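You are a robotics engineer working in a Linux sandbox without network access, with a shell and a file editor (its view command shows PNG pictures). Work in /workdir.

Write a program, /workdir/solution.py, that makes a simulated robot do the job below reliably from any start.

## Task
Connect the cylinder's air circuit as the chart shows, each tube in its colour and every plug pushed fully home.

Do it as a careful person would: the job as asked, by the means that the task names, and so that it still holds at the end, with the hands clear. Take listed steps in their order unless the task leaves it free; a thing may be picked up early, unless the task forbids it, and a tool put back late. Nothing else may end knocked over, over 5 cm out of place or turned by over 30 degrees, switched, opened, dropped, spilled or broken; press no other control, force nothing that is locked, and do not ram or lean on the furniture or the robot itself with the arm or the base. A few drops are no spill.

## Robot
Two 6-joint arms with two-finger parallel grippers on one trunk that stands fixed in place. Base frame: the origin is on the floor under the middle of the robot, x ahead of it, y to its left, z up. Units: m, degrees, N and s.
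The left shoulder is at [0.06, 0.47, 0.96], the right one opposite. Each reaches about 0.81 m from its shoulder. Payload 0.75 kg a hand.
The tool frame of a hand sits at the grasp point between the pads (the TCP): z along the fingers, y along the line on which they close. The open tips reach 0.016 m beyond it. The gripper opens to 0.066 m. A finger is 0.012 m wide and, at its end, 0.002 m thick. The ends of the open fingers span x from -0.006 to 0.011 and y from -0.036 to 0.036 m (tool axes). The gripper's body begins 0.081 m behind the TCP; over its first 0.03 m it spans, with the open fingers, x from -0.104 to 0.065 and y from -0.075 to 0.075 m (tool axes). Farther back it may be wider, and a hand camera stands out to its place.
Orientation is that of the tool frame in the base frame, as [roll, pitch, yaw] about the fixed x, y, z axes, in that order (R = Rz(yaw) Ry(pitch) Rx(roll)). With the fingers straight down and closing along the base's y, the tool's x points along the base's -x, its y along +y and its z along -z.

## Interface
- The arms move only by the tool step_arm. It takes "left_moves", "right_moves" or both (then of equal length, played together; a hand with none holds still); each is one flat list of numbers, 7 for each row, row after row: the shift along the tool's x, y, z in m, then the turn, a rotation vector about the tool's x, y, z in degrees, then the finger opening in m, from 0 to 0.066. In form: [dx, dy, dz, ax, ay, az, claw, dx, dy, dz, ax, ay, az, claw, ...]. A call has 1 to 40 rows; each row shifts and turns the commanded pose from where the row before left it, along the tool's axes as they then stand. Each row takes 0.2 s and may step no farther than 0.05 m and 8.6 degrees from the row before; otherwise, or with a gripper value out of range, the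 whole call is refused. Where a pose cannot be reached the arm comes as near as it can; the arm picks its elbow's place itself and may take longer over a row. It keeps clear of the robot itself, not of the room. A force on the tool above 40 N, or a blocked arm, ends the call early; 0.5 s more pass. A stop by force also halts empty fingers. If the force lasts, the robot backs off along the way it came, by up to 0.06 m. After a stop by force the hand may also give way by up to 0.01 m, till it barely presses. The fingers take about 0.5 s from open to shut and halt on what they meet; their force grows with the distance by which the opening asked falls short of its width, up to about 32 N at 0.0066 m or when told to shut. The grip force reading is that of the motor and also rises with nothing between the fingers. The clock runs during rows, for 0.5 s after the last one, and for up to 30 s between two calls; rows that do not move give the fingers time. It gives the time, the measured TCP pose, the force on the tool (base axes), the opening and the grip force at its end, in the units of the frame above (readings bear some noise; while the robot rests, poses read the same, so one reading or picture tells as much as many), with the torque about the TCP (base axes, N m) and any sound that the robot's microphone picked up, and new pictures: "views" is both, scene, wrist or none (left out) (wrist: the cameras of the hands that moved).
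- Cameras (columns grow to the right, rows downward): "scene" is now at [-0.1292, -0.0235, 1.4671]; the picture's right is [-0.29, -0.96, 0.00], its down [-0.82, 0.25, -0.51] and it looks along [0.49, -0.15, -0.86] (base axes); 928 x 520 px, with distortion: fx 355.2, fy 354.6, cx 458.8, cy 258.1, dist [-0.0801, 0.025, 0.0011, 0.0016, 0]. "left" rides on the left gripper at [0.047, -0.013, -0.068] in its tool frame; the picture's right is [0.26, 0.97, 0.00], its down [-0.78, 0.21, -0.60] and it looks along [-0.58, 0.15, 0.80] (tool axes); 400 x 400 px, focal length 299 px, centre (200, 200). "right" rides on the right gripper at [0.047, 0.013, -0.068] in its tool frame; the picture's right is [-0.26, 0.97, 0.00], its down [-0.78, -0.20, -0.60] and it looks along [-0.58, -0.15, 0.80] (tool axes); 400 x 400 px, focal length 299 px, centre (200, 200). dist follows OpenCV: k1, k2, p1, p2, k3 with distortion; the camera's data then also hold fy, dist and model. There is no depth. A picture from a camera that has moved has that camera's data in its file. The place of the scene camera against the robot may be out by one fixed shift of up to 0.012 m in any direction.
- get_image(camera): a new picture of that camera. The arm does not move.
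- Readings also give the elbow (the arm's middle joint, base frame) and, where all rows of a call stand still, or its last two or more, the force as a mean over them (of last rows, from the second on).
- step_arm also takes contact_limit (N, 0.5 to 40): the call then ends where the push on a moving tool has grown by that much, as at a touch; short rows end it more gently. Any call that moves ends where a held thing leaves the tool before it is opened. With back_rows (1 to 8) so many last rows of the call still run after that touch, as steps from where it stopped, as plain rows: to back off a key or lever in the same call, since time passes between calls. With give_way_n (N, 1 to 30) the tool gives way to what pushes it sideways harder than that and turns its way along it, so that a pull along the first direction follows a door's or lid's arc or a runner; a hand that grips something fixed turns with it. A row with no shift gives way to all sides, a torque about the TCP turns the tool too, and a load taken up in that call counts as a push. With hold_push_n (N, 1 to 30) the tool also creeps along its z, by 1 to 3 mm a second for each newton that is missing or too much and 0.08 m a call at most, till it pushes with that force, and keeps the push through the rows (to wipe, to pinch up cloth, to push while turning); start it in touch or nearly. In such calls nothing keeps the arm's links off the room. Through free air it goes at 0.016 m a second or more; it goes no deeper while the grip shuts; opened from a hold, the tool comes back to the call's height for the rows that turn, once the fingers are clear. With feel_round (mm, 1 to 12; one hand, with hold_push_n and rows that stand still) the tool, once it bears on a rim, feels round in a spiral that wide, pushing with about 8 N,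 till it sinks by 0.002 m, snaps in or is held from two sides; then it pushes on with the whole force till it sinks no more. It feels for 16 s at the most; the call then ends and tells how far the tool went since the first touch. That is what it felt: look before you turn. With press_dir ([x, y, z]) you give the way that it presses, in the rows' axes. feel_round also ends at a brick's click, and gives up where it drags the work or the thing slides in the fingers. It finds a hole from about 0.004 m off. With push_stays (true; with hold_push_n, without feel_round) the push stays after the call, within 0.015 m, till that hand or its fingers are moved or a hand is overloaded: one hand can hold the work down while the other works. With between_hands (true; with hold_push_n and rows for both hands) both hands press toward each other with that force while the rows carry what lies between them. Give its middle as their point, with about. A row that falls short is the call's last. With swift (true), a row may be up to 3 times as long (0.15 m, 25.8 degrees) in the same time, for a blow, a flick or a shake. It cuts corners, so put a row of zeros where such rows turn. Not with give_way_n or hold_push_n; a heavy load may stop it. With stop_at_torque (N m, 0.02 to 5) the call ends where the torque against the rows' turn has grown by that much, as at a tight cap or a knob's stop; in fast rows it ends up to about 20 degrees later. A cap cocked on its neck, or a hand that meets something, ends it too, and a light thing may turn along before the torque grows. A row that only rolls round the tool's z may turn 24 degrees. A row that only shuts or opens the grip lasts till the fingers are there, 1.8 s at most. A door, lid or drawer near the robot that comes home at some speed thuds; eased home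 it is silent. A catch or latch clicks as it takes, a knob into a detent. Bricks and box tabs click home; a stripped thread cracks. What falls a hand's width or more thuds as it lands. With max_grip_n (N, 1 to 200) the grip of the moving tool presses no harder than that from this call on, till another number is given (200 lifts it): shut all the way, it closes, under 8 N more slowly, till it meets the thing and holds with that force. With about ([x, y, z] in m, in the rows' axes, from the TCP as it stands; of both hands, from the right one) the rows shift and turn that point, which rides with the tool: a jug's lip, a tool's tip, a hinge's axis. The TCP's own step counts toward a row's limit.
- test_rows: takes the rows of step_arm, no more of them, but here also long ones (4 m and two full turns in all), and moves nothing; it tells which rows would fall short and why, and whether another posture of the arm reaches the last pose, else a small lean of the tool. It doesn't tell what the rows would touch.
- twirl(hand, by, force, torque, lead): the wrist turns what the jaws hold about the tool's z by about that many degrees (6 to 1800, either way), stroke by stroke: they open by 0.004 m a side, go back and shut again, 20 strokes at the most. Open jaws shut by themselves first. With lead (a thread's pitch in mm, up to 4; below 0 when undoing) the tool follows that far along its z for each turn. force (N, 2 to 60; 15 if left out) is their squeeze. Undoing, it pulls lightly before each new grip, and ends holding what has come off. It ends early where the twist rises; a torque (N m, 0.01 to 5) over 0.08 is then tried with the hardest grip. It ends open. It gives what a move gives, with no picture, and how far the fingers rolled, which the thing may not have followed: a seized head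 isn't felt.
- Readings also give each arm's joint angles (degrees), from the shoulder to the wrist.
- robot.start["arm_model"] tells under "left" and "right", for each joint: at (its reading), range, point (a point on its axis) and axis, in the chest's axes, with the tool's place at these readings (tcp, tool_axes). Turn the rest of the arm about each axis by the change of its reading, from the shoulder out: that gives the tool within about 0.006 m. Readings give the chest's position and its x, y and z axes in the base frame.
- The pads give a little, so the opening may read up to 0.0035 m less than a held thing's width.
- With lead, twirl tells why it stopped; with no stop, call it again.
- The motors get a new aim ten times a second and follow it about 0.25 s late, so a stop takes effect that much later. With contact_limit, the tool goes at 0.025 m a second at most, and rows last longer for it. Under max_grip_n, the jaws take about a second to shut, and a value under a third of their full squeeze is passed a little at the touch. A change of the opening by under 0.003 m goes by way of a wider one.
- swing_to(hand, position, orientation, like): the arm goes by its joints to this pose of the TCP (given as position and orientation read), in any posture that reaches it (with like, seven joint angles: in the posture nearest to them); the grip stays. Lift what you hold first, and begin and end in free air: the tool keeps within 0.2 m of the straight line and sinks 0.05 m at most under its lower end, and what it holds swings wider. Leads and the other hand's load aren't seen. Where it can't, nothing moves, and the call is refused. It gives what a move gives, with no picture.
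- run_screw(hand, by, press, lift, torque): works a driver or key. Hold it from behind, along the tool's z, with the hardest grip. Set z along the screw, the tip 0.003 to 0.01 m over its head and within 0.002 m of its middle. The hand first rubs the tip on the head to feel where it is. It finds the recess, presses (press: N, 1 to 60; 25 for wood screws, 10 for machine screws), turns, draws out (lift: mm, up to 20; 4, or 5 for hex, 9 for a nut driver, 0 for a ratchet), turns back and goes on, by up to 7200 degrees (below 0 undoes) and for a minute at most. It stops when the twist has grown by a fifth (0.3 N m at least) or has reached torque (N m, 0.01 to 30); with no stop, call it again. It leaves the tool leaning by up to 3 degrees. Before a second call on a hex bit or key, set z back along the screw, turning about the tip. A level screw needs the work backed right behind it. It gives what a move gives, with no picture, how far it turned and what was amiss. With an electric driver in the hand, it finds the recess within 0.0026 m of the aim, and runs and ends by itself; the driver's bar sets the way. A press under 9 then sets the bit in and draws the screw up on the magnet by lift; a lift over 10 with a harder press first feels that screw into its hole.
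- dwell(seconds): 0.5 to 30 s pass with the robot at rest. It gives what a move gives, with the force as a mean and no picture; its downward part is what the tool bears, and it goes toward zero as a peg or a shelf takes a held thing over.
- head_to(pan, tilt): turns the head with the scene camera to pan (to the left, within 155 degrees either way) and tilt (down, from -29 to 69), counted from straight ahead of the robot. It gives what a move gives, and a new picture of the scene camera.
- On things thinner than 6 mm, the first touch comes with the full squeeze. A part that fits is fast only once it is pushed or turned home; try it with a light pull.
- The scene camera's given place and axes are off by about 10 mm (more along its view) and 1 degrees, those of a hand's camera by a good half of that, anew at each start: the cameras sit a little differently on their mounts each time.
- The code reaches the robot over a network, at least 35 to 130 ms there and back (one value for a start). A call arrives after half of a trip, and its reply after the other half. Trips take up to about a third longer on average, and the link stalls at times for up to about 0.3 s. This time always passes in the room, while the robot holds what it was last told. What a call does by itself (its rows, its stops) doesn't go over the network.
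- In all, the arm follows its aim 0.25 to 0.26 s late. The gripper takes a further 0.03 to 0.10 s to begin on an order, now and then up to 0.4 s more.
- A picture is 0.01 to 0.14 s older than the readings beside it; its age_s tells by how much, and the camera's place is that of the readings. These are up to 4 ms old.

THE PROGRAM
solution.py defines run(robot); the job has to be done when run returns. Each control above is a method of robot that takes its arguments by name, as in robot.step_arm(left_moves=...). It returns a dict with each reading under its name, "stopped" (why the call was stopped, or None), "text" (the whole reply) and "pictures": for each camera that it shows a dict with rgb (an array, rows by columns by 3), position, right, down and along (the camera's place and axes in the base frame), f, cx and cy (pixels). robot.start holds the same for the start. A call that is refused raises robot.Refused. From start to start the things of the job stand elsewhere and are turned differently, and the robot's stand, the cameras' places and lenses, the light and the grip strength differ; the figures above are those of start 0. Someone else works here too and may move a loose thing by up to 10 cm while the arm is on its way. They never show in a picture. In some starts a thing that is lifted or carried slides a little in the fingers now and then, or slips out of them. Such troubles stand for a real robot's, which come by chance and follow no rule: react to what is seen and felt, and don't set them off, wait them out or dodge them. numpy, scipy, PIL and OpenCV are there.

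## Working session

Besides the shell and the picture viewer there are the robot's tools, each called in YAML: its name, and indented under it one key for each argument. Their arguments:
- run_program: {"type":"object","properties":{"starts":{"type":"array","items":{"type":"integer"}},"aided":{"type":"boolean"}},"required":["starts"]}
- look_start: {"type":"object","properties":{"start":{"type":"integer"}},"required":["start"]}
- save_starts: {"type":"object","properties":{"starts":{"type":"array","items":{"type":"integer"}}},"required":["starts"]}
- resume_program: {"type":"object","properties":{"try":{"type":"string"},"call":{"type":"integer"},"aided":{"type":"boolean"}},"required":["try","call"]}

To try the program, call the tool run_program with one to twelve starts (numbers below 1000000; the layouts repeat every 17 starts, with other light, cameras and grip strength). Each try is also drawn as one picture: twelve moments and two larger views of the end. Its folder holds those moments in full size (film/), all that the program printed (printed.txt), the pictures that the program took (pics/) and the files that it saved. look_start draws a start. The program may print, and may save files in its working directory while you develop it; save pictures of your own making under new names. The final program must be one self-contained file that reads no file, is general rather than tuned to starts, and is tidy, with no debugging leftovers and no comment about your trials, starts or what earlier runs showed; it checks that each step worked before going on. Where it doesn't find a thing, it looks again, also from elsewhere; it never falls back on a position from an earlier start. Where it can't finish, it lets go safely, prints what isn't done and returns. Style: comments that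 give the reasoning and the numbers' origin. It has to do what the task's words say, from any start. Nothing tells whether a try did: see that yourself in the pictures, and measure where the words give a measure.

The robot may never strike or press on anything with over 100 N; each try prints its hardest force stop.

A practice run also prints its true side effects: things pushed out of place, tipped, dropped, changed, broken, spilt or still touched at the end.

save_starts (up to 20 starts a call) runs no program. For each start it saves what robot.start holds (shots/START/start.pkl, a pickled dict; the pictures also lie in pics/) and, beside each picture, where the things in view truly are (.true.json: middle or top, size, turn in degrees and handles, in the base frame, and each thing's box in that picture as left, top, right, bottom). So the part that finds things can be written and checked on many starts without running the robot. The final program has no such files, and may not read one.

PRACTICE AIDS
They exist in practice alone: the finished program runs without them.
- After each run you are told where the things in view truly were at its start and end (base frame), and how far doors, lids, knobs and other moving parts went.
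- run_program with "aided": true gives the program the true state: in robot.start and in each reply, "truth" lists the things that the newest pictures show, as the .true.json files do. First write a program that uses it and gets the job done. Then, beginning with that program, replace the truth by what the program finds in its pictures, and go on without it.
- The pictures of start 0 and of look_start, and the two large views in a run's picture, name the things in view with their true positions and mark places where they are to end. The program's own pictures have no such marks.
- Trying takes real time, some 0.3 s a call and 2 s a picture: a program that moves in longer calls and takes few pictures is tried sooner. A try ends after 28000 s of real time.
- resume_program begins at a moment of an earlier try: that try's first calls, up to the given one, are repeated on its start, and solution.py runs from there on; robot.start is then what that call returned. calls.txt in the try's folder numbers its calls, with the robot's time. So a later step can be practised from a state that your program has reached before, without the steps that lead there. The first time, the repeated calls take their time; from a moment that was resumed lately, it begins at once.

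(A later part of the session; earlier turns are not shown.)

```bash
cd /workdir/runs; cat 020_start0/dbg.txt | grep -v '   held\|   grasp\|survey\|gaps\|settled' | cut -c1-150 | sed 's/  */ /g; s/\[ /[/g; s/ \]/]/g'
```

```text
 17 bench [0.479 -0.077 0.791] scene error [-12.1 -13. 0.] [array([1.4, -1. , 2.1]), array([-1.4, 1. , 2.8])]
 18 scene red 0.75 (26,334) -90; 0.67 (173,317) -100; 0.66 (78,330) -90; 0.60 (226,312) -100;
 18 MOVE red hand over right R 5.1 ('left', 65, 0, 0, False) [26.6 334.9 -44.7] (array([-15. , -319.5]), -120)
 20 near 1.26 0.49 [-4.5 -2.1 -3.5] yaw -90->-96 pitch -0
 22 near 1.31 0.51 [-0.5 -1.6 1.] yaw -96->-96 pitch -1
 28 down [-1.4 0.1 -0.8] [-2.8 1.6 1.2]
 36 near 1.01 0.55 [26.5 81.7 -35.] yaw -180->-99 pitch -86
 38 near 1.27 0.59 [-11.5 -35.4 6.8] yaw -99->-87 pitch -86
 40 near 1.37 0.59 [0.6 -0.3 -0.] yaw -87->-98 pitch -85
 42 near 1.34 0.60 [0.2 -0.1 -0.5] yaw -98->-100 pitch -85
 62 port R 0.60 [-3.2 3.8 -2.] tip [-19.8 -30.9 16.2] tilt [0.1 0.3]
 64 port R 0.56 [3.8 2.1 -2.1] tip [-12.3 -22.5 8.5] tilt [0. 0.1]
 66 port R 0.57 [0.3 0.1 0.2] tip [0.9 1.3 3.8] tilt [0.1 -0.1]
 71 touch [0.4 0.5 -1.3] [-3.5 -3. 1.5]
 72 at touch: port 0.28 [0.5 0.5 -0.7] tip-port [0.1 0.6 -0.5] tip-port on plane [-1.1 -0. 0.]
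 73 felt [1.8 0.9 -6.9] [-3.7 -2.1 2.8] ): it sank and bears again, or i
 74 hold 10 [4.3 2.7 -8.5] [-8.6 -1.1 9.6] [-0.16 0.22 -0.01]
 75 hold 15 [6.8 4. -9.4] [-7.8 0.4 12.2] [-0.07 0.21 -0.03]
 76 hold 20 [8.5 4.9 -9.9] [-7.8 0.2 17.] [-0.09 0.09 -0.04]
 77 bear 0 0 10 [8.4 5. -10.] [-9.1 0.1 14.3] [-0.04 0.04 0.02]
 78 bear 0 0 15 [8.3 4.9 -9.9] [4.8 -0.5 16.8] [0.05 -0.06 0.]
 79 bear 0 0 20 [8.3 4.7 -9.9] [3.5 1.6 17.3] [0.2 -0.24 0.]
 80 bear -6 0 22 [8.2 4.8 -10.] [2.2 0. 17.7] [0.18 -0.27 0.08]
 81 bear 6 0 22 [8.1 4.6 -10.] [4.9 -1.5 21.5] [0.24 -0.47 0.]
 82 heard: snap
 82 bear 0 5 25 [7.6 3.9 -13.6] [2.4 2.9 22.] [0.3 -0.34 0.09]
 84 pull 6 [7.4 4.5 -14.2] [-18.6 0.5 2.5]
 85 pull 10 [7.3 4.7 -14.2] [-12.9 0. -5.1]
 87 seated tip [1.6 1.1 -12.8]
 93 scene red 0.71 (-7,-268) 160; 0.67 (173,319) -100; 0.59 (226,312) -100; 0.41 (70,-96) -170;
 93 MOVE red plug in right M2 0.0 ('right', 55, 0, 0, False) [-7.1 -268.1 -44.7] None
 95 near 1.21 0.42 [-1.5 1.6 1.2] yaw 160->171 pitch -13
 97 near 1.26 0.44 [1.8 0.4 1.6] yaw 171->172 pitch -13
 99 down [-0.1 -0.3 -0.8] [-2.9 -0.8 1.3]
104 port M2 0.75 [-8.6 -5.5 5.] tip [-13.9 -22.3 18.2] tilt [3.2 1.3]
106 port M2 0.39 [18. 13. -11.2] tip [-25.4 -33.9 18.7] tilt [-0.7 -0.5]
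108 port M2 0.51 [0.4 -2.5 -0.4] tip [0.2 3.4 4.4] tilt [1.2 0.8]
111 touch [1.6 -1.4 -1.8] [2.6 1.3 3.7]
112 at touch: port 0.59 [-7.5 -4.7 5.6] tip-port [8.5 3.3 -7.6] tip-port on plane [-5.7 -4.8 0.]
113 felt [4.7 -16.4 -5.8] [6.2 1.4 7.6] 
116 port M2 0.00 [-0.5 1.7 1.4] tip [-8.4 -35.2 17.8] tilt [-1.6 -0.1]
119 port M2 0.76 [-10.9 -5.7 7.1] tip [-18.7 -10.5 17.3] tilt [-0. 0.6]
121 port M2 0.57 [0.6 -0.2 -0.4] tip [-12.5 -20.6 2.3] tilt [1.1 -0.1]
123 port M2 0.55 [0.3 -0. -0.1] tip [1.2 -0.4 2.3] tilt [-0.2 0.2]
126 touch [0.6 1.4 -1.2] [-1.9 -2. 3.7]
127 at touch: port 0.43 [0.6 0.5 -0.3] tip-port [0.8 1.7 -0.8] tip-port on plane [-0.7 0.8 0.]
128 felt [1. 0.8 -7.] [0.5 -0.5 1.9] ): it sank and bears again, or i
129 bear 0 0 10 [0.9 0.5 -7.1] [5.1 0.2 7.4] [0.18 -0.23 0.01]
130 bear 0 0 15 [0.7 0.3 -7.5] [6.3 -0. 8.1] [0.27 -0.36 -0.04]
131 bear 0 0 20 [0.8 -0.1 -8.8] [7.3 1.2 14.2] [0.25 -0.34 0.04]
132 heard: snap
132 bear -6 0 22 [0.9 0.1 -12.8] [-0.1 -1.4 16.4] [0. -0.17 -0.02]
134 pull 6 [1.5 0.8 -13.2] [-9.9 0.1 1.8]
135 pull 10 [1.4 1. -13.2] [-7. 0.2 -6.]
137 seated tip [1. 0.9 -13.1]
143 scene red 0.67 (173,319) -100; 0.60 (226,312) -100; 0.47 (121,-96) 10;
143 MOVE red plug in left C 7.6 ('left', 55, 28, 0, False) [173.2 319.5 -44.7] (array([-59.3, 306.5]), 130)
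145 near 1.30 0.45 [-5. -3.1 -3.6] yaw -100->-97 pitch 3
147 near 1.24 0.42 [-1.2 -1.3 -0.1] yaw -97->-98 pitch -1
152 down [-0.2 0.3 0.9] [-3.7 1. 1.7]
161 port C 0.60 [-7.5 -2.6 1.1] tip [-13.6 36.4 9.3] tilt [0.1 -0.8]
163 port C 0.73 [0.6 -0.3 0.2] tip [-5.3 21.8 7.] tilt [0.3 -0.4]
165 port C 0.00 [0.3 -0.2 0.7] tip [0. -0.5 4.] tilt [-0.7 0.4]
167 touch [1. -0.9 -0.9] [0. 3.5 4.8]
168 at touch: port 0.33 [0.1 0.5 0.9] tip-port [1.2 -1.5 -1.9] tip-port on plane [-2.2 0.6 0.]
169 left hand out of reach, approached as far as the arm can: row 5 (row 5: the arm can't take that pose from this posture; short by 0.0 m and 0.0 
169 felt [-1.2 -0.3 -10.8] [2.4 1.6 6.7] 
170 hold 10 [0.2 -1.4 -10.6] [-6.2 1.8 11.6] [0.13 0.02 0.]
171 heard: snap
171 hold 15 [1.3 -2.8 -14.] [-0.4 1.6 10.6] [-0.05 -0.11 -0.01]
173 pull 6 [1.5 -3. -14.] [-8.5 -0.7 -3.8]
174 pull 10 [1.5 -2.9 -13.9] [-6.4 1.2 -5.5]
176 seated tip [0.4 -1.2 -12.6]
182 scene red 0.71 (-39,336) 140; 0.46 (121,-96) 10;
182 MOVE red plug in left M4 0.6 ('left', 58, 0, 0, False) [-39.5 336.5 -44.7] None
184 near 1.26 0.59 [1.3 -1.1 -0.6] yaw 140->142 pitch 2
186 near 1.27 0.52 [-0.8 -0.8 -0.3] yaw 142->142 pitch 3
189 down [-0. -0. 0.7] [-2.5 3. 4.]
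194 port M4 0.66 [-0.6 2.7 0.1] tip [-11.7 34.1 17.9] tilt [-0.7 -1.2]
196 port M4 0.66 [0.6 -0.7 -0.5] tip [-3. 23.3 6.2] tilt [-1.4 1.4]
198 port M4 0.63 [-0.3 -0.4 -0.2] tip [0.4 0.8 3.6] tilt [1.5 -1.5]
200 touch [0.4 -1. -2.1] [-0.6 -0.5 3.1]
201 at touch: port 0.31 [-0.7 0.3 -0.1] tip-port [1.2 -1.1 -2.3] tip-port on plane [-2.7 2.9 0.]
202 heard: snap
202 felt [1.8 -3.9 -13.9] [-2.1 2.8 3.] : it sank and bears again, or is
204 pull 6 [1.7 -3.8 -13.8] [-6.3 0.3 -6.3]
205 pull 10 [1.7 -3.8 -13.7] [-5.8 -0.1 -6.3]
207 seated tip [-0.7 -0.4 -13.3]
213 scene yellow 0.65 (-44,-180) 80; 0.64 (10,-188) 70;
213 MOVE yellow plug in right M14 0.2 ('right', 55, 0, 0, False) [-44.2 -180.5 -44.7] (array([-53.8, -305.3]), -100)
215 near 1.07 0.51 [0.8 5.3 -1.3] yaw 80->82 pitch 1
217 near 1.22 0.53 [0.8 1.3 0.6] yaw 82->82 pitch 2
221 down [-0.4 0.7 1.4] [-3.4 -2.8 7.3]
230 port M14 0.63 [0.3 -1.6 -0.1] tip [-16.7 -27.9 15.2] tilt [-1.2 0.7]
232 port M14 0.64 [-0. 0.1 -0.1] tip [-6.8 -21.4 6.9] tilt [-1.9 -1.4]
234 port M14 0.68 [0. 0.3 -0.2] tip [2.2 -0.6 4.5] tilt [0.3 0.4]
237 touch [-0.2 0.2 -2.] [-2.1 -2.1 4.5]
238 at touch: port 0.33 [-0.1 0.1 -0.1] tip-port [1.6 1.8 -1.4] tip-port on plane [-0.9 -0.3 0.]
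239 felt [2.6 2.5 -7.2] [-3.5 -3. 4.7] ): it sank and bears again, or i
240 hold 10 [4.5 4.6 -8.2] [-6.7 0.1 9.8] [-0.2 0.23 0.]
241 hold 15 [6.6 6.3 -9.6] [-7.5 0.6 15.7] [-0.12 0.14 0.04]
242 heard: snap
242 hold 20 [7.1 6.9 -13.4] [-1. -0. 14.7] [0.09 0.05 0.]
244 pull 6 [6.9 7.5 -13.6] [-10. 0.3 -2.4]
245 pull 10 [6.7 7.5 -13.6] [-8.8 1.4 -4.9]
247 seated tip [0.5 1.5 -13.]
253 scene yellow 0.58 (7,-327) -90; 0.47 (92,-41) -69;
253 MOVE yellow plug in right P2 0.0 ('right', 55, 0, 0, False) [7.8 -327.5 -44.7] None
255 near 1.14 0.46 [7.1 3.5 5.3] yaw -90->-93 pitch 5
257 near 1.15 0.50 [0.6 1.3 -0.9] yaw -93->-92 pitch 3
261 down [-0.4 -0.2 0.2] [-7.1 -3.6 5.2]
266 port P2 0.64 [0.7 -1.4 -0.1] tip [-17.3 -36.4 18.3] tilt [-2.6 -1.1]
268 port P2 0.63 [0.8 0.7 -0.6] tip [-5.3 -23.1 6.2] tilt [0. -0.3]
270 port P2 0.70 [-0.1 0.2 -0.2] tip [2.8 -1.4 3.1] tilt [1.6 1.2]
275 touch [0.2 2.6 -0.5] [-3.9 -5. 3.9]
276 at touch: port 0.43 [0.6 0.5 -0.7] tip-port [-0.3 2.9 0.1] tip-port on plane [-0.1 3.1 0.]
277 felt [0.5 1.2 -7.1] [-4.5 -5.3 4.1] ): it sank and bears again, or i
278 bear 0 0 10 [0.4 0.7 -7.1] [10.5 0.4 7.9] [0.22 -0.19 0.02]
279 bear 0 0 15 [-0.1 0.6 -7.1] [11.3 1.5 8.2] [0.24 -0.22 0.03]
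280 bear 0 0 20 [0.2 0.3 -7.8] [5.9 -0.7 15.2] [0.27 -0.33 -0.02]
281 bear -6 0 22 [0.3 0.2 -8.2] [7.1 -0.7 18.3] [0.1 -0.25 -0.03]
282 bear 6 0 22 [0. 0.4 -8.7] [7.6 -0.6 21.2] [0.12 -0.16 -0.04]
283 bear 0 5 25 [0. 0.5 -9.] [2.5 2.2 23.5] [0.43 -0.31 0.06]
284 bear 0 -5 25 [0.2 0.5 -9.6] [-2.3 -0.9 23.6] [0.19 -0.23 -0.04]
285 hold 10 [-1. -1. -10.4] [7.1 -0.8 18.4] [0.37 -0.31 0.01]
286 hold 15 [-1. -1.1 -10.4] [10. -1. 16.5] [0.38 -0.32 0.02]
287 hold 20 [-0.4 -0.8 -10.8] [-8.9 -1.2 23.] [0.06 -0.05 -0.03]
289 pull 6 [0.7 1.2 -11.] [-9.5 -0.7 -0.9]
290 pull 10 [0.7 1.4 -11.] [-6.6 0.8 -4.3]
300 scene yellow 0.54 (85,105) 180; 0.37 (85,-24) -30;
301 scene yellow 0.54 (85,105) 180; 0.38 (85,-24) -30;
302 scene yellow 0.55 (85,105) 180; 0.40 (102,-71) -109;
303 scene yellow 0.53 (85,105) 180; 0.37 (85,-24) -30;
304 scene yellow 0.53 (85,105) 180; 0.37 (85,-24) -30;
305 scene yellow 0.54 (85,105) 180; 0.37 (84,-77) -140;
306 scene blue 0.75 (-111,300) -80; 0.69 (-56,308) -80; 0.62 (128,-213) 110; 0.61 (182,-196) 100; 0.44 (-131,485) 70;
306 MOVE blue plug in left P1 0.0 ('left', 55, 0, 0, False) [-111.8 300.7 -44.7] (array([-3.8, 449.3]), 100)
308 near 1.22 0.47 [-1.8 -1.6 -2.] yaw -80->-84 pitch -0
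310 near 1.28 0.50 [-1.2 -1.1 -0.1] yaw -84->-83 pitch -0
313 down [-1.6 -0.3 0.7] [-2.3 0.6 2.6]
322 port P1 0.63 [-0.3 -2.4 -0.3] tip [-15.2 36.1 16.] tilt [-1.2 -1.7]
324 port P1 0.66 [-0.1 0.2 0.3] tip [-3.7 21.4 6.] tilt [-0.2 0.]
326 port P1 0.66 [0.1 -0.3 0.1] tip [-0.2 0.8 4.1] tilt [0.5 0.]
332 touch [1.1 -1.8 -1.] [-2.4 1.9 0.7]
333 at touch: port 0.41 [0.3 -0.2 -0.6] tip-port [1.2 -1.5 -0.6] tip-port on plane [0.3 -0.8 0.]
334 felt [0.7 -1.7 -6.5] [-2.9 1.8 3.6] : it sank and bears again, or is
335 bear 0 0 10 [-0.9 0.1 -7.8] [4.8 1.3 7.7] [-0.11 -0.24 0.06]
336 bear 0 0 15 [-1. 0.2 -7.9] [7.5 1.3 9.4] [-0.13 -0.13 -0.01]
337 bear 0 0 20 [-1.3 0.6 -8.8] [0.9 0.7 20.1] [-0.35 -0.31 0.]
338 bear -6 0 22 [-1.1 0.6 -9.4] [-7.2 -0.5 19.8] [-0.15 -0.06 -0.06]
339 bear 6 0 22 [-1.3 1.1 -9.9] [6.8 1. 24.2] [-0.28 -0.26 0.03]
340 bear 0 5 25 [-1.6 1.2 -10.2] [2.8 2.2 22.8] [-0.15 -0.3 0.]
341 bear 0 -5 25 [-1.6 1.3 -10.3] [2.1 -0.6 23.3] [-0.33 -0.25 -0.01]
342 hold 10 [-3.7 4. -11.1] [1.8 -0.2 18.6] [-0.15 -0.19 -0.04]
343 hold 15 [-3.7 4.1 -11.] [5.9 0. 15.3] [-0.26 -0.2 0.]
344 hold 20 [-2.6 3.3 -11.2] [-3.3 -1.7 22.7] [0.02 -0.01 0.04]
346 pull 6 [-1.3 1.1 -10.] [-2.8 0.1 -3.8]
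347 pull 10 [-1.3 1.2 -9.7] [-4.9 -0.5 -5.8]
365 scene blue 0.75 (-50,296) -120; 0.70 (10,332) -59; 0.64 (128,-211) 110; 0.60 (178,-195) 110; 0.46 (-128,453) 70;
365 MOVE blue plug in left P1 0.0 ('left', 55, 0, 0, False) [-50.1 296.7 -44.7] (array([-3.8, 449.3]), 100)
367 near 1.19 0.39 [-3. 1.4 -4.5] yaw -120->-125 pitch 5
369 near 1.27 0.46 [-0.5 -1.8 0.5] yaw -125->-123 pitch 3
372 down [-0.2 0.2 0.9] [-2.9 0.7 1.4]
381 port P1 0.66 [-0.1 1.2 0.3] tip [-15.5 32.2 14.8] tilt [-1.7 0.5]
383 port P1 0.67 [0.6 -0.8 -0.7] tip [-4.1 22.6 7.7] tilt [-0.5 0.4]
385 port P1 0.60 [-0.2 -0.3 -0.2] tip [0.5 1.6 3.9] tilt [0.9 -0.8]
388 touch [0.4 -0.5 -2.1] [-3.3 2.4 3.6]
389 at touch: port 0.34 [-0.6 0.5 0.1] tip-port [1. -0.9 -2.4] tip-port on plane [-2.7 2.3 0.]
390 felt [1.6 -2.7 -8.9] [-2.7 3. 3.2] : it sank and bears again, or is
391 bear 0 0 10 [1.5 -2.6 -8.9] [8. 0.7 7.6] [-0.11 -0.1 0.04]
392 bear 0 0 15 [1.5 -2.6 -8.9] [5.3 0.1 10.5] [-0.28 -0.2 -0.08]
393 bear 0 0 20 [1.3 -2.5 -9.4] [6.3 1.5 15.3] [-0.39 -0.34 -0.04]
394 heard: snap
394 bear -6 0 22 [1. -2. -12.] [6.9 0.3 15.1] [-0.33 -0.29 0.]
396 pull 6 [2.4 -3.6 -12.5] [-3.7 -0. -2.5]
397 pull 10 [2.4 -3.6 -12.4] [-7.7 -0.3 -6.5]
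399 seated tip [0. -0.8 -12.2]
405 scene blue 0.73 (-3,457) 100; 0.64 (128,-211) 110; 0.60 (178,-195) 110; 0.42 (126,205) 119;
405 MOVE blue plug in left A 0.0 ('left', 55, 0, 0, False) [-3.5 457.6 -44.7] None
407 near 1.24 0.49 [1. -9.8 1.2] yaw 100->105 pitch 2
409 near 1.26 0.46 [-0.3 -0.5 0.5] yaw 105->105 pitch 2
411 down [-0.9 -0.5 0.7] [0.5 -1.1 0.9]
416 port A 0.65 [-1.4 0.2 2.] tip [-16.7 33.9 19.8] tilt [-0.4 -0.4]
418 port A 0.65 [0.9 -0.7 -0.9] tip [-2.6 23.1 7.] tilt [-0.3 -0.1]
420 port A 0.73 [-0.1 -0.1 -0.] tip [-0.1 -0.5 5.2] tilt [-0.2 0.2]
421 touch [1.2 -0.9 -3.8] [-4.7 6.1 5.]
422 hold 10 [2.8 -3.2 -8.7] [-7.1 0.2 9.7] [0.2 0.18 -0.04]
423 hold 15 [4.8 -5.2 -9.8] [-5.1 0. 14.5] [0.12 0.15 -0.04]
424 hold 20 [6. -7. -10.7] [-5.5 -0.8 18.5] [0.08 0.09 -0.09]
425 bear 0 0 10 [5.9 -7. -10.7] [-3.1 0.6 14.5] [-0.07 -0.04 -0.01]
426 bear 0 0 15 [5.7 -7. -10.6] [1.8 0.3 13.2] [-0.14 -0.21 -0.04]
427 bear 0 0 20 [5.9 -7.1 -10.6] [3.2 0.5 18.8] [-0.14 -0.16 -0.05]
428 bear -6 0 22 [5.9 -6.9 -10.6] [-1.6 -0.4 17.9] [-0.28 -0.24 0.03]
429 bear 6 0 22 [5.3 -6.8 -11.5] [6.6 0.1 20.4] [-0.4 -0.36 -0.05]
430 heard: snap
430 bear 0 5 25 [4. -5.7 -13.9] [1.8 3.5 21.4] [-0.24 -0.3 0.03]
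432 pull 6 [5.2 -6.3 -13.9] [-13.4 0.6 3.9]
433 pull 10 [5. -6.2 -13.8] [-4.5 0.4 -4.8]
435 seated tip [-0.3 -0.7 -12.5]
441 scene blue 0.64 (128,-213) 110; 0.61 (178,-195) 110; 0.43 (145,168) 29;
441 MOVE blue plug in right M1 1.3 ('right', 58, -10, 0, False) [128.1 -213.4 -44.7] (array([-26., -374.]), -90)
443 near 1.24 0.45 [0.6 5.1 -4.4] yaw 110->109 pitch 5
445 near 1.29 0.49 [1.7 0.9 2.3] yaw 109->109 pitch 4
451 down [0.2 -0.2 0.9] [-1.7 0.4 8.4]
460 port M1 0.60 [-1.2 1.9 1.2] tip [-18.1 -32.7 13.4] tilt [-1.5 0.1]
462 port M1 0.63 [-0.1 -0.2 0.] tip [-4.8 -20.7 7.5] tilt [0.3 0.5]
464 port M1 0.69 [0. 0. -0.1] tip [0.5 0.4 3.9] tilt [-0.4 0.1]
465 touch [0.6 0.3 -4.3] [-6.9 -7.1 6.9]
466 bear 0 0 10 [0.6 0.2 -7.6] [4.1 -0.3 7.9] [0.03 -0.02 0.02]
467 bear 0 0 15 [0.5 0.1 -8.3] [7.9 -0.1 11.] [0.34 -0.4 -0.01]
468 heard: snap
468 bear 0 0 20 [-0.3 -0.9 -12.2] [7.1 -0.9 12.3] [0.37 -0.37 -0.01]
470 pull 6 [0.2 0.1 -12.8] [-5.1 1.1 2.8]
471 pull 10 [0.1 0.4 -12.9] [-6.9 -0.8 -7.7]
473 seated tip [1. 0.4 -12.6]
479 scene blue 0.73 (33,-376) -80; 0.54 (8,-75) 170;
479 MOVE blue plug in right B 0.0 ('right', 55, 0, 0, False) [33.6 -376.9 -44.7] None
481 near 1.26 0.45 [5. 4.7 5.3] yaw -80->-85 pitch 5
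483 near 1.27 0.48 [0.9 1.2 -1.3] yaw -85->-85 pitch 4
486 down [0.4 0.7 0.6] [-1.3 1.7 7.2]
491 port B 0.62 [-0.5 -4.6 0.3] tip [-11.6 -32.9 15.9] tilt [-1.5 -0.5]
493 port B 0.61 [0.3 0.8 -0.7] tip [-2.2 -21.7 6.6] tilt [-0. 0.4]
495 port B 0.73 [0. 0.2 -0.2] tip [1.9 -1.7 4.4] tilt [0.4 -0.2]
500 touch [0.6 -0.2 -1.1] [-0.3 0.8 4.3]
501 at touch: port 0.41 [0.4 0.2 -0.3] tip-port [0.1 0.2 -0.6] tip-port on plane [-0.8 -0.8 0.]
502 felt [1.3 1.3 -7.6] [0.4 0. 0.6] ): it sank and bears again, or i
503 hold 10 [3.3 3.9 -8.8] [-8.5 0.1 8.1] [-0.26 0.18 0.]
504 hold 15 [4.8 6.4 -10.7] [-8.5 0.3 13.7] [-0.12 0.12 0.02]
505 heard: snap
505 hold 20 [5.6 7. -14.1] [-2.3 0. 14.7] [-0.03 0.02 -0.02]
507 pull 6 [5. 7.8 -14.5] [-13.7 0.2 -2.9]
508 pull 10 [5. 7.9 -14.4] [-8.4 -0.6 -5.8]
510 seated tip [0.7 1.9 -13.4]
```

```bash
cd /workdir/runs; grep -B1 'seated tip\|at touch' 020_start0/dbg.txt | grep 'held' | cut -c1-90| sed 's/  */ /g'; echo; cat 020_start7/dbg.txt | grep -v '   held\|   grasp\|survey\|gaps\|settled\|pull 6\|near 1\|  down' | cut -c1-130 | sed 's/  */ /g; s/\[ /[/g; s/ \]/]/g' | awk '$2=="port"{printf "%s ",$1" "$3" "$4" "$5$6$7;next} ($2=="bear"){printf "b%s,%s,%s:%s%s%s%s ",$3,$4,$5,$8,$9,$10,$11;next} ($2=="hold"){printf "h%s:%s%s%s%s%s%s ",$3,$4,$5,$6,$7,$8,$9;next} {print}'
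```

```text
 72 held 0.57 gap 0.0113 ahead 2.8 deep 4.0 y -0.2 slant 62 side 0
 87 held 0.43 gap 0.0113 ahead 2.2 deep 5.1 y -0.1 slant 74 side 0
112 held 0.41 gap 0.0116 ahead 2.2 deep 8.2 y -0.2 slant 56 side -1
127 held 0.42 gap 0.0113 ahead 2.2 deep 7.9 y -0.1 slant 56 side 0
137 held 0.41 gap 0.0113 ahead 2.3 deep 7.7 y 0.0 slant 58 side 1
168 held 0.48 gap 0.0113 ahead 8.9 deep 1.6 y 0.1 slant 61 side -1
176 held 0.46 gap 0.0113 ahead 7.4 deep 2.2 y 0.2 slant 63 side 0
201 held 0.45 gap 0.0113 ahead 3.1 deep 6.2 y -0.0 slant 57 side -1
207 held 0.44 gap 0.0113 ahead 2.7 deep 6.9 y -0.1 slant 63 side -1
238 held 0.42 gap 0.0116 ahead 1.5 deep 5.2 y -0.1 slant 53 side 1
247 held 0.48 gap 0.0116 ahead 1.4 deep 6.6 y -0.1 slant 68 side 1
276 held 0.35 gap 0.0113 ahead 2.6 deep 6.4 y -0.0 slant 58 side 1
333 held 0.46 gap 0.0116 ahead 4.1 deep 4.0 y -0.1 slant 55 side -1
389 held 0.42 gap 0.0113 ahead 4.1 deep 4.0 y 0.1 slant 54 side -1
399 held 0.41 gap 0.0113 ahead 3.5 deep 4.5 y 0.1 slant 59 side -1
435 held 0.43 gap 0.0113 ahead 1.8 deep 5.9 y 0.2 slant 66 side -0
473 held 0.42 gap 0.0113 ahead 2.5 deep 5.3 y -0.2 slant 57 side 1
501 held 0.41 gap 0.0116 ahead 2.3 deep 5.1 y -0.1 slant 58 side 1
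510 held 0.49 gap 0.0116 ahead 2.0 deep 7.0 y -0.0 slant 68 side 0

 20 bench [0.385 -0.07 0.791] scene error [-12.6 14. 0.] [array([-1.1, 1.4, 0.]), array([1.1, -1.4, 4.2])]
 21 scene red 0.80 (-10,311) -69; 0.76 (38,336) -59; 0.69 (126,305) -109; 0.66 (172,285) -120; 0.48 (-43,491) 119;
 21 MOVE red hand over right R 5.0 ('left', 65, 0, 0, False) [-10.1 311.4 -44.7] (array([34. , -342.3]), -110)
 37 near 0.97 0.43 [16.2 77.9 -9.5] yaw -180->19 pitch -86
64 R 0.30 [-7.6-8.10.2] 66 R 0.40 [4.11.33.4] 68 R 0.24 [-3.11.1-5.3]  72 touch [2.9 0.6 3.6] [-2.3 -3.2 7.1]
 73 at touch: port 0.29 [5.7 0.7 4.3] tip-port [-4.8 -0.5 0.3] tip-port on plane [-4.1 -0.1 0.]
 74 felt [5.3 -1.2 -3.] [-1.3 -0.7 2.3] ): it sank and bears again, or i
b0,0,10:-3.4][4.41.57.1] b0,0,15:-4.3][6.4-0.911.8] b0,0,20:-5.5][3.90.216.7] b-6,0,22:-6.1][-3.1-1.218.] b6,0,22:-8.1][15.60.724.2] b0,5,25:-8.3][4.1.219.4] b0,-5,25:-8.5][1.70.123.7] h10:[2.6-2.9-8.9][2.30.617.7] h15:[2.7-2.7-8.9][2.7-0.115.4]  84 heard: snap
h20:[3.9-1.8-10.3][-0.70.220.4]  87 pull 10 [5.8 0.4 -9.9] [-7.9 -0.4 -3.5]
 89 seated tip [2.8 -0.2 -7.9]
 95 scene red 0.69 (126,305) -109; 0.66 (11,-284) -170; 0.65 (172,285) -120; 0.43 (45,-122) 70;
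 95 MOVE red plug in right M2 0.0 ('right', 55, 0, 0, False) [11.4 -284.5 -44.7] None
101 scene red 0.69 (125,306) -120; 0.66 (11,-284) -170; 0.65 (172,285) -120; 0.42 (43,-125) 70;
101 MOVE red plug in right M2 0.0 ('right', 55, 0, 0, False) [11.4 -284.5 -44.7] None
107 scene red 0.69 (126,305) -109; 0.66 (172,285) -120; 0.66 (11,-286) -170; 0.42 (45,-122) 70;
107 MOVE red plug in right M2 0.0 ('right', 55, 0, 0, False) [11.4 -286.5 -44.7] None
113 scene red 0.69 (126,305) -109; 0.66 (11,-284) -170; 0.66 (172,285) -120; 0.42 (43,-125) 70;
113 MOVE red lay down right M2 9.0 ('right', 90, 0, 0, False) [11.4 -284.5 -44.7] None
134 scene red 0.77 (85,-311) -160; 0.69 (125,306) -120; 0.66 (172,285) -120; 0.54 (120,-293) 29;
134 MOVE red plug in right M2 0.0 ('right', 55, 0, 0, False) [85.4 -311. -44.7] None
146 M2 0.44 [3.1-3.56.1] 148 M2 0.45 [1.31.1-1.1] 150 M2 0.51 [-0.61.0.4] 156 touch [1.9 -0.2 0.6] [-0.9 -0.4 2.1]
157 at touch: port 0.45 [0.2 -0.6 -0.7] tip-port [2.7 1.3 1.8] tip-port on plane [7.4 4.8 0.]
158 felt [1.3 0.3 -8.3] [-3. -2.5 3.] ): it sank and bears again, or i
h10:[3.11.4-9.3][-3.4-0.48.6] 160 heard: snap
h15:[4.12.2-13.7][-13.4-0.618.1] 163 pull 10 [3.7 2.1 -13.3] [-3.3 0.3 -7.4]
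165 seated tip [1.6 -0.6 -12.]
171 scene red 0.69 (126,305) -109; 0.66 (172,285) -120; 0.60 (63,-75) 130;
171 MOVE red plug in left C 0.9 ('left', 55, 0, 0, False) [126.5 305.8 -44.7] (array([86.2, 374.3]), 100)
177 scene red 0.69 (126,305) -109; 0.65 (172,285) -120; 0.60 (63,-75) 130;
177 MOVE red plug in left C 3.7 ('left', 55, 20, 0, False) [172.4 285.5 -44.7] (array([86.2, 374.3]), 100)
192 C 0.54 [1.1.1-1.1] 194 C 0.54 [0.60.50.5] 196 C 0.45 [-0.8-1.30.2] 200 touch [0.9 -0.3 -1.7] [1.5 -0.4 3.]
201 at touch: port 0.33 [1. 0.5 -1.1] tip-port [0.5 -1.2 -0.8] tip-port on plane [-1.2 0.1 0.]
202 felt [1.7 -2.7 -9.9] [0.8 5. 10.3] 
b0,0,10:-9.9][3.30.87.1] b0,0,15:-9.9][6.61.610.] 205 heard: snap
b0,0,20:-13.8][8.80.318.1] 208 pull 10 [2.3 -2.5 -13.9] [-8.1 -0.9 -6.1]
210 seated tip [0.4 -0.4 -13.1]
216 scene red 0.72 (144,325) 110; 0.60 (86,-98) -40;
216 MOVE red plug in left M4 2.9 ('left', 66, -10, 0, False) [144.3 325. -44.7] None
229 M4 0.00 [-8.68.714.4] 232 M4 0.00 [0.0.0.] 235 M4 0.00 [0.0.0.] 246 scene red 0.69 (106,333) 130; 0.59 (86,-98) -40;
246 MOVE red plug in left M4 1.8 ('left', 64, 0, 0, False) [106.1 333.8 -44.7] None
260 M4 0.00 [-0.55.81.1] 263 M4 0.00 [0.0.0.] 266 M4 0.00 [0.0.0.] 277 scene red 0.71 (104,311) 150; 0.60 (86,-98) -40;
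277 MOVE red plug in left M4 4.5 ('left', 66, -10, -8, False) [104.1 311.3 -44.7] None
283 scene red 0.71 (104,311) 150; 0.59 (86,-98) -40;
283 MOVE red plug in left M4 4.5 ('left', 66, -10, -8, False) [104.1 311.3 -44.7] None
296 M4 0.00 [0.0.0.] 299 M4 0.00 [0.0.0.] 302 M4 0.00 [0.0.0.] 313 scene red 0.72 (106,319) 150; 0.60 (63,-75) 130;
313 MOVE red lay down left M4 10.4 ('left', 90, 0, 0, False) [106.7 319.7 -44.7] None
335 scene red 0.75 (15,304) 170; 0.60 (86,-98) -40;
335 MOVE red plug in left M4 0.0 ('left', 55, 0, 0, False) [15.5 304.1 -44.7] None
346 M4 0.52 [3.2.6-1.6] 348 M4 0.44 [0.2-1.90.3] 350 M4 0.42 [-0.5-0.90.3] 354 touch [0.5 -1.1 0.6] [-1.4 2.1 1.9]
355 at touch: port 0.29 [1.9 -0.8 -1.3] tip-port [-1.2 -0.3 1.4] tip-port on plane [1.6 -3.9 0.]
356 felt [1.5 0. -5.6] [-4.4 8.1 4.5] : it sank and bears again, or is
h10:[3.1-1.6-5.5][-10.2-0.47.9] h15:[4.2-3.-8.2][-8.9-0.413.4] 359 heard: snap
h20:[5.1-4.6-12.4][-12.30.118.3] 362 pull 10 [5.2 -4.8 -12.4] [-7. 0.8 -6.7]
364 seated tip [1.4 1.9 -12.8]
370 scene yellow 0.71 (-43,-208) 80; 0.66 (7,-213) 80; 0.42 (-65,-384) 160;
370 MOVE yellow plug in right M14 0.2 ('right', 55, 0, 0, False) [-43.9 -208. -44.7] (array([-53.8, -305.3]), -100)
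388 M14 0.44 [-1.5-2.40.8] 390 M14 0.51 [1.3.-1.1] 392 M14 0.49 [-0.91.50.6] 394 touch [-0. 1.4 -1.7] [-2.8 -3.1 4.4]
395 at touch: port 0.32 [1. -0.9 -0.3] tip-port [-0.4 3.4 -0.7] tip-port on plane [-1.8 2. 0.]
396 felt [2. -0.1 -8.4] [-0.6 -1. 3.1] ): it sank and bears again, or i
b0,0,10:-8.6][6.8-1.35.3] b0,0,15:-8.8][8.91.49.2] b0,0,20:-10.5][6.70.314.] 400 heard: snap
b-6,0,22:-14.5][-0.90.715.9] 403 pull 10 [2.3 0.4 -14.4] [-5.2 0.7 -5.]
405 seated tip [1.1 -0.5 -13.3]
411 scene yellow 0.66 (-46,-325) -109; 0.54 (35,-99) -130;
411 MOVE yellow plug in right P2 0.0 ('right', 55, 0, 0, False) [-46.6 -325.3 -44.7] None
426 P2 0.47 [2.4-4.-0.3] 428 P2 0.40 [0.90.3-1.7] 430 P2 0.43 [-1.41.90.4] 435 touch [1. 1.7 0.9] [-1.8 -3.5 2.]
436 at touch: port 0.40 [1. -0.5 -0.4] tip-port [2.3 4.8 2.] tip-port on plane [8.2 9.9 0.]
437 felt [8.6 -5.4 -0.2] [2.6 5.2 7.1] 
440 P2 0.51 [0.3-2.50.8] 442 P2 0.47 [1.1.60.3] 444 P2 0.36 [-1.61.4-1.1] 448 touch [-0.4 2.3 1.7] [-1. -0.3 2.]
449 at touch: port 0.44 [0.4 -0.2 -0.5] tip-port [-0.2 3.8 2.8] tip-port on plane [6.5 9.7 0.]
450 felt [1.4 -0.8 -6.3] [-1.2 -1.7 1.3] ): it sank and bears again, or i
h10:[3.61.4-7.9][-7.3-1.36.9] h15:[5.43.1-8.7][-6.2-0.813.] h20:[6.74.5-9.6][-5.1-1.417.] b0,0,10:-9.6][-3.9-0.815.2] b0,0,15:-9.6][-0.40.415.2] b0,0,20:-9.8][0.90.119.4] b-6,0,22:-10.1][3.90.516.7] 458 heard: snap
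b6,0,22:-13.3][9.51.420.9] 461 pull 10 [5.8 4. -12.9] [-7.2 -0.1 -3.9]
463 seated tip [4.2 2.4 -10.7]
469 scene blue 0.79 (-93,319) -149; 0.78 (-60,281) -149; 0.65 (112,-215) 59; 0.63 (157,-244) 59; 0.43 (33,401) 40;
469 MOVE blue plug in left P1 0.0 ('left', 55, 0, 0, False) [-93.4 319.9 -44.7] (array([-56. , 435.3]), 110)
488 P1 0.54 [-2.33.0.6] 490 P1 0.56 [1.2-0.9-0.1] 492 P1 0.61 [-0.3-1.0.4] 496 touch [-0.1 -0.1 -0.5] [-1.5 2.9 4.4]
497 at touch: port 0.37 [1.3 0.2 -1.1] tip-port [-1.3 -0.2 -0.] tip-port on plane [-1.3 -0.2 0.]
498 felt [1.6 -0.3 -7.5] [-3.1 3.5 3.7] : it sank and bears again, or is
b0,0,10:-7.7][11.20.25.3] b0,0,15:-8.1][4.8-0.911.2] b0,0,20:-8.3][6.3-0.14.4] b-6,0,22:-8.9][-2.10.918.4] b6,0,22:-10.4][10.50.318.4] b0,5,25:-11.1][4.63.521.4] b0,-5,25:-11.9][2.-1.423.9] 506 heard: snap
h10:[-1.73.8-13.1][3.7-2.319.1] 509 pull 10 [-0.6 1.9 -12.8] [-3. -0.6 -9.]
511 seated tip [1.8 -0.1 -12.5]
517 scene blue 0.75 (-46,407) 130; 0.66 (112,-215) 59; 0.63 (157,-244) 59; 0.44 (131,148) -59;
517 MOVE blue plug in left A 0.0 ('left', 55, 0, 0, False) [-46.6 407.8 -44.7] None
533 A 0.58 [-0.63.0.2] 535 A 0.55 [1.8-1.1-1.1] 537 A 0.63 [-0.8-1.50.8] 543 touch [0.4 -1. 0.3] [-2. 1.4 2.6]
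544 at touch: port 0.44 [0.7 1.1 -1.] tip-port [0. -1.9 0.8] tip-port on plane [1.3 -3.2 0.]
545 felt [3.5 -2.1 -11.4] [-1. 1.7 2.3] : it sank and bears again, or is
546 heard: snap
h10:[5.3-3.7-13.9][-10.50.812.6] 549 pull 10 [5.1 -3.6 -13.5] [1.3 -0.9 -9.6]
551 seated tip [2.6 0. -13.3]
557 scene blue 0.65 (112,-215) 59; 0.63 (157,-244) 59; 0.44 (128,147) -80;
557 MOVE blue plug in right M1 0.0 ('right', 55, 0, 0, False) [112.4 -215.5 -44.7] (array([80. , -355.3]), -70)
572 M1 0.50 [0.1-0.11.7] 574 M1 0.50 [0.20.1-0.4] 576 M1 0.56 [-1.1.2-0.] 580 touch [0.3 -0.1 -2.4] [-0.1 -0.1 3.]
581 at touch: port 0.34 [0.9 0.2 -1.7] tip-port [0.2 0.6 -0.3] tip-port on plane [-0.3 0.1 0.]
582 felt [0.1 -1.2 -11.7] [1.3 2. 0.5] ): it sank and bears again, or i
b0,0,10:-11.8][3.50.16.] b0,0,15:-11.9][6.7-0.610.2] 585 heard: snap
b0,0,20:-14.1][7.40.213.6] 588 pull 10 [-0. -0.9 -13.9] [-5.9 0.6 -3.8]
590 seated tip [1.3 0.2 -13.]
596 scene blue 0.71 (73,-369) -69; 0.52 (45,-128) 20;
596 MOVE blue plug in right B 0.0 ('right', 55, 0, 0, False) [73.6 -369.6 -44.7] None
608 B 0.52 [-1.2-3.30.6] 610 B 0.50 [-0.11.8-0.8] 612 B 0.53 [-0.61.0.5] 617 touch [1.2 1.2 0.3] [-2. -1.7 2.2]
618 at touch: port 0.46 [1.5 0.5 -1.4] tip-port [-0.4 2. 2.2] tip-port on plane [3. 6.6 0.]
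619 felt [4.9 4. -10.1] [-1. -3.6 4.4] ): it sank and bears again, or i
h10:[6.36.5-10.3][-9.8-0.9.] h15:[8.8.7-11.][-5.80.313.8] h20:[8.810.3-11.5][-5.20.718.4] b0,0,10:-11.3][-7.8-1.715.6] b0,0,15:-11.3][0.10.616.4] b0,0,20:-11.7][3.60.316.7] b-6,0,22:-11.7][1.91.118.9] b6,0,22:-12.5][6.60.722.2] b0,5,25:-12.7][5.41.820.4] 629 heard: snap
b0,-5,25:-16.][3.2-2.121.9] 632 pull 10 [8.7 10.4 -15.9] [-9.1 0. -3.8]
634 seated tip [2.1 1. -12.]
```

```bash
cd /workdir; ls; ls dev dev/parts; wc -l dev/parts/*.py dev/devhooks.py; cat dev/build.sh; cat dev/edit.py
```

```text
__pycache__
dev
pics
runs
shots
solution.py
start0
dev:
ba0.py
ba1.py
base0.py
build.sh
devhooks.py
edit.py
exp
lib.py
mont.py
parts
plot.py

dev/parts:
10_geometry.py
20_arm.py
30_bench.py
35_plan.py
40_vision.py
50_hand.py
60_job.py
   46 dev/parts/10_geometry.py
  201 dev/parts/20_arm.py
  112 dev/parts/30_bench.py
  120 dev/parts/35_plan.py
  345 dev/parts/40_vision.py
  278 dev/parts/50_hand.py
  127 dev/parts/60_job.py
   67 dev/devhooks.py
 1296 total
#!/bin/bash
# build.sh dev [experiment.py] | build.sh
cd /workdir/dev
if [ -n "$1" ]; then cat parts/*.py devhooks.py $2 > ../solution.py; else cat parts/*.py | grep -v '#D$' > ../solution.py; fi
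python3 -m py_compile ../solution.py
def sub(f,a,b):
    f='/workdir/dev/parts/'+f; s=open(f).read(); assert s.count(a)==1,(f,a,s.count(a)); open(f,'w').write(s.replace(a,b))
def between(f,a,b,new):
    f='/workdir/dev/parts/'+f; s=open(f).read(); i=s.index(a); j=len(s) if b is None else s.index(b,i); open(f,'w').write(s[:i]+new+s[j:])
```

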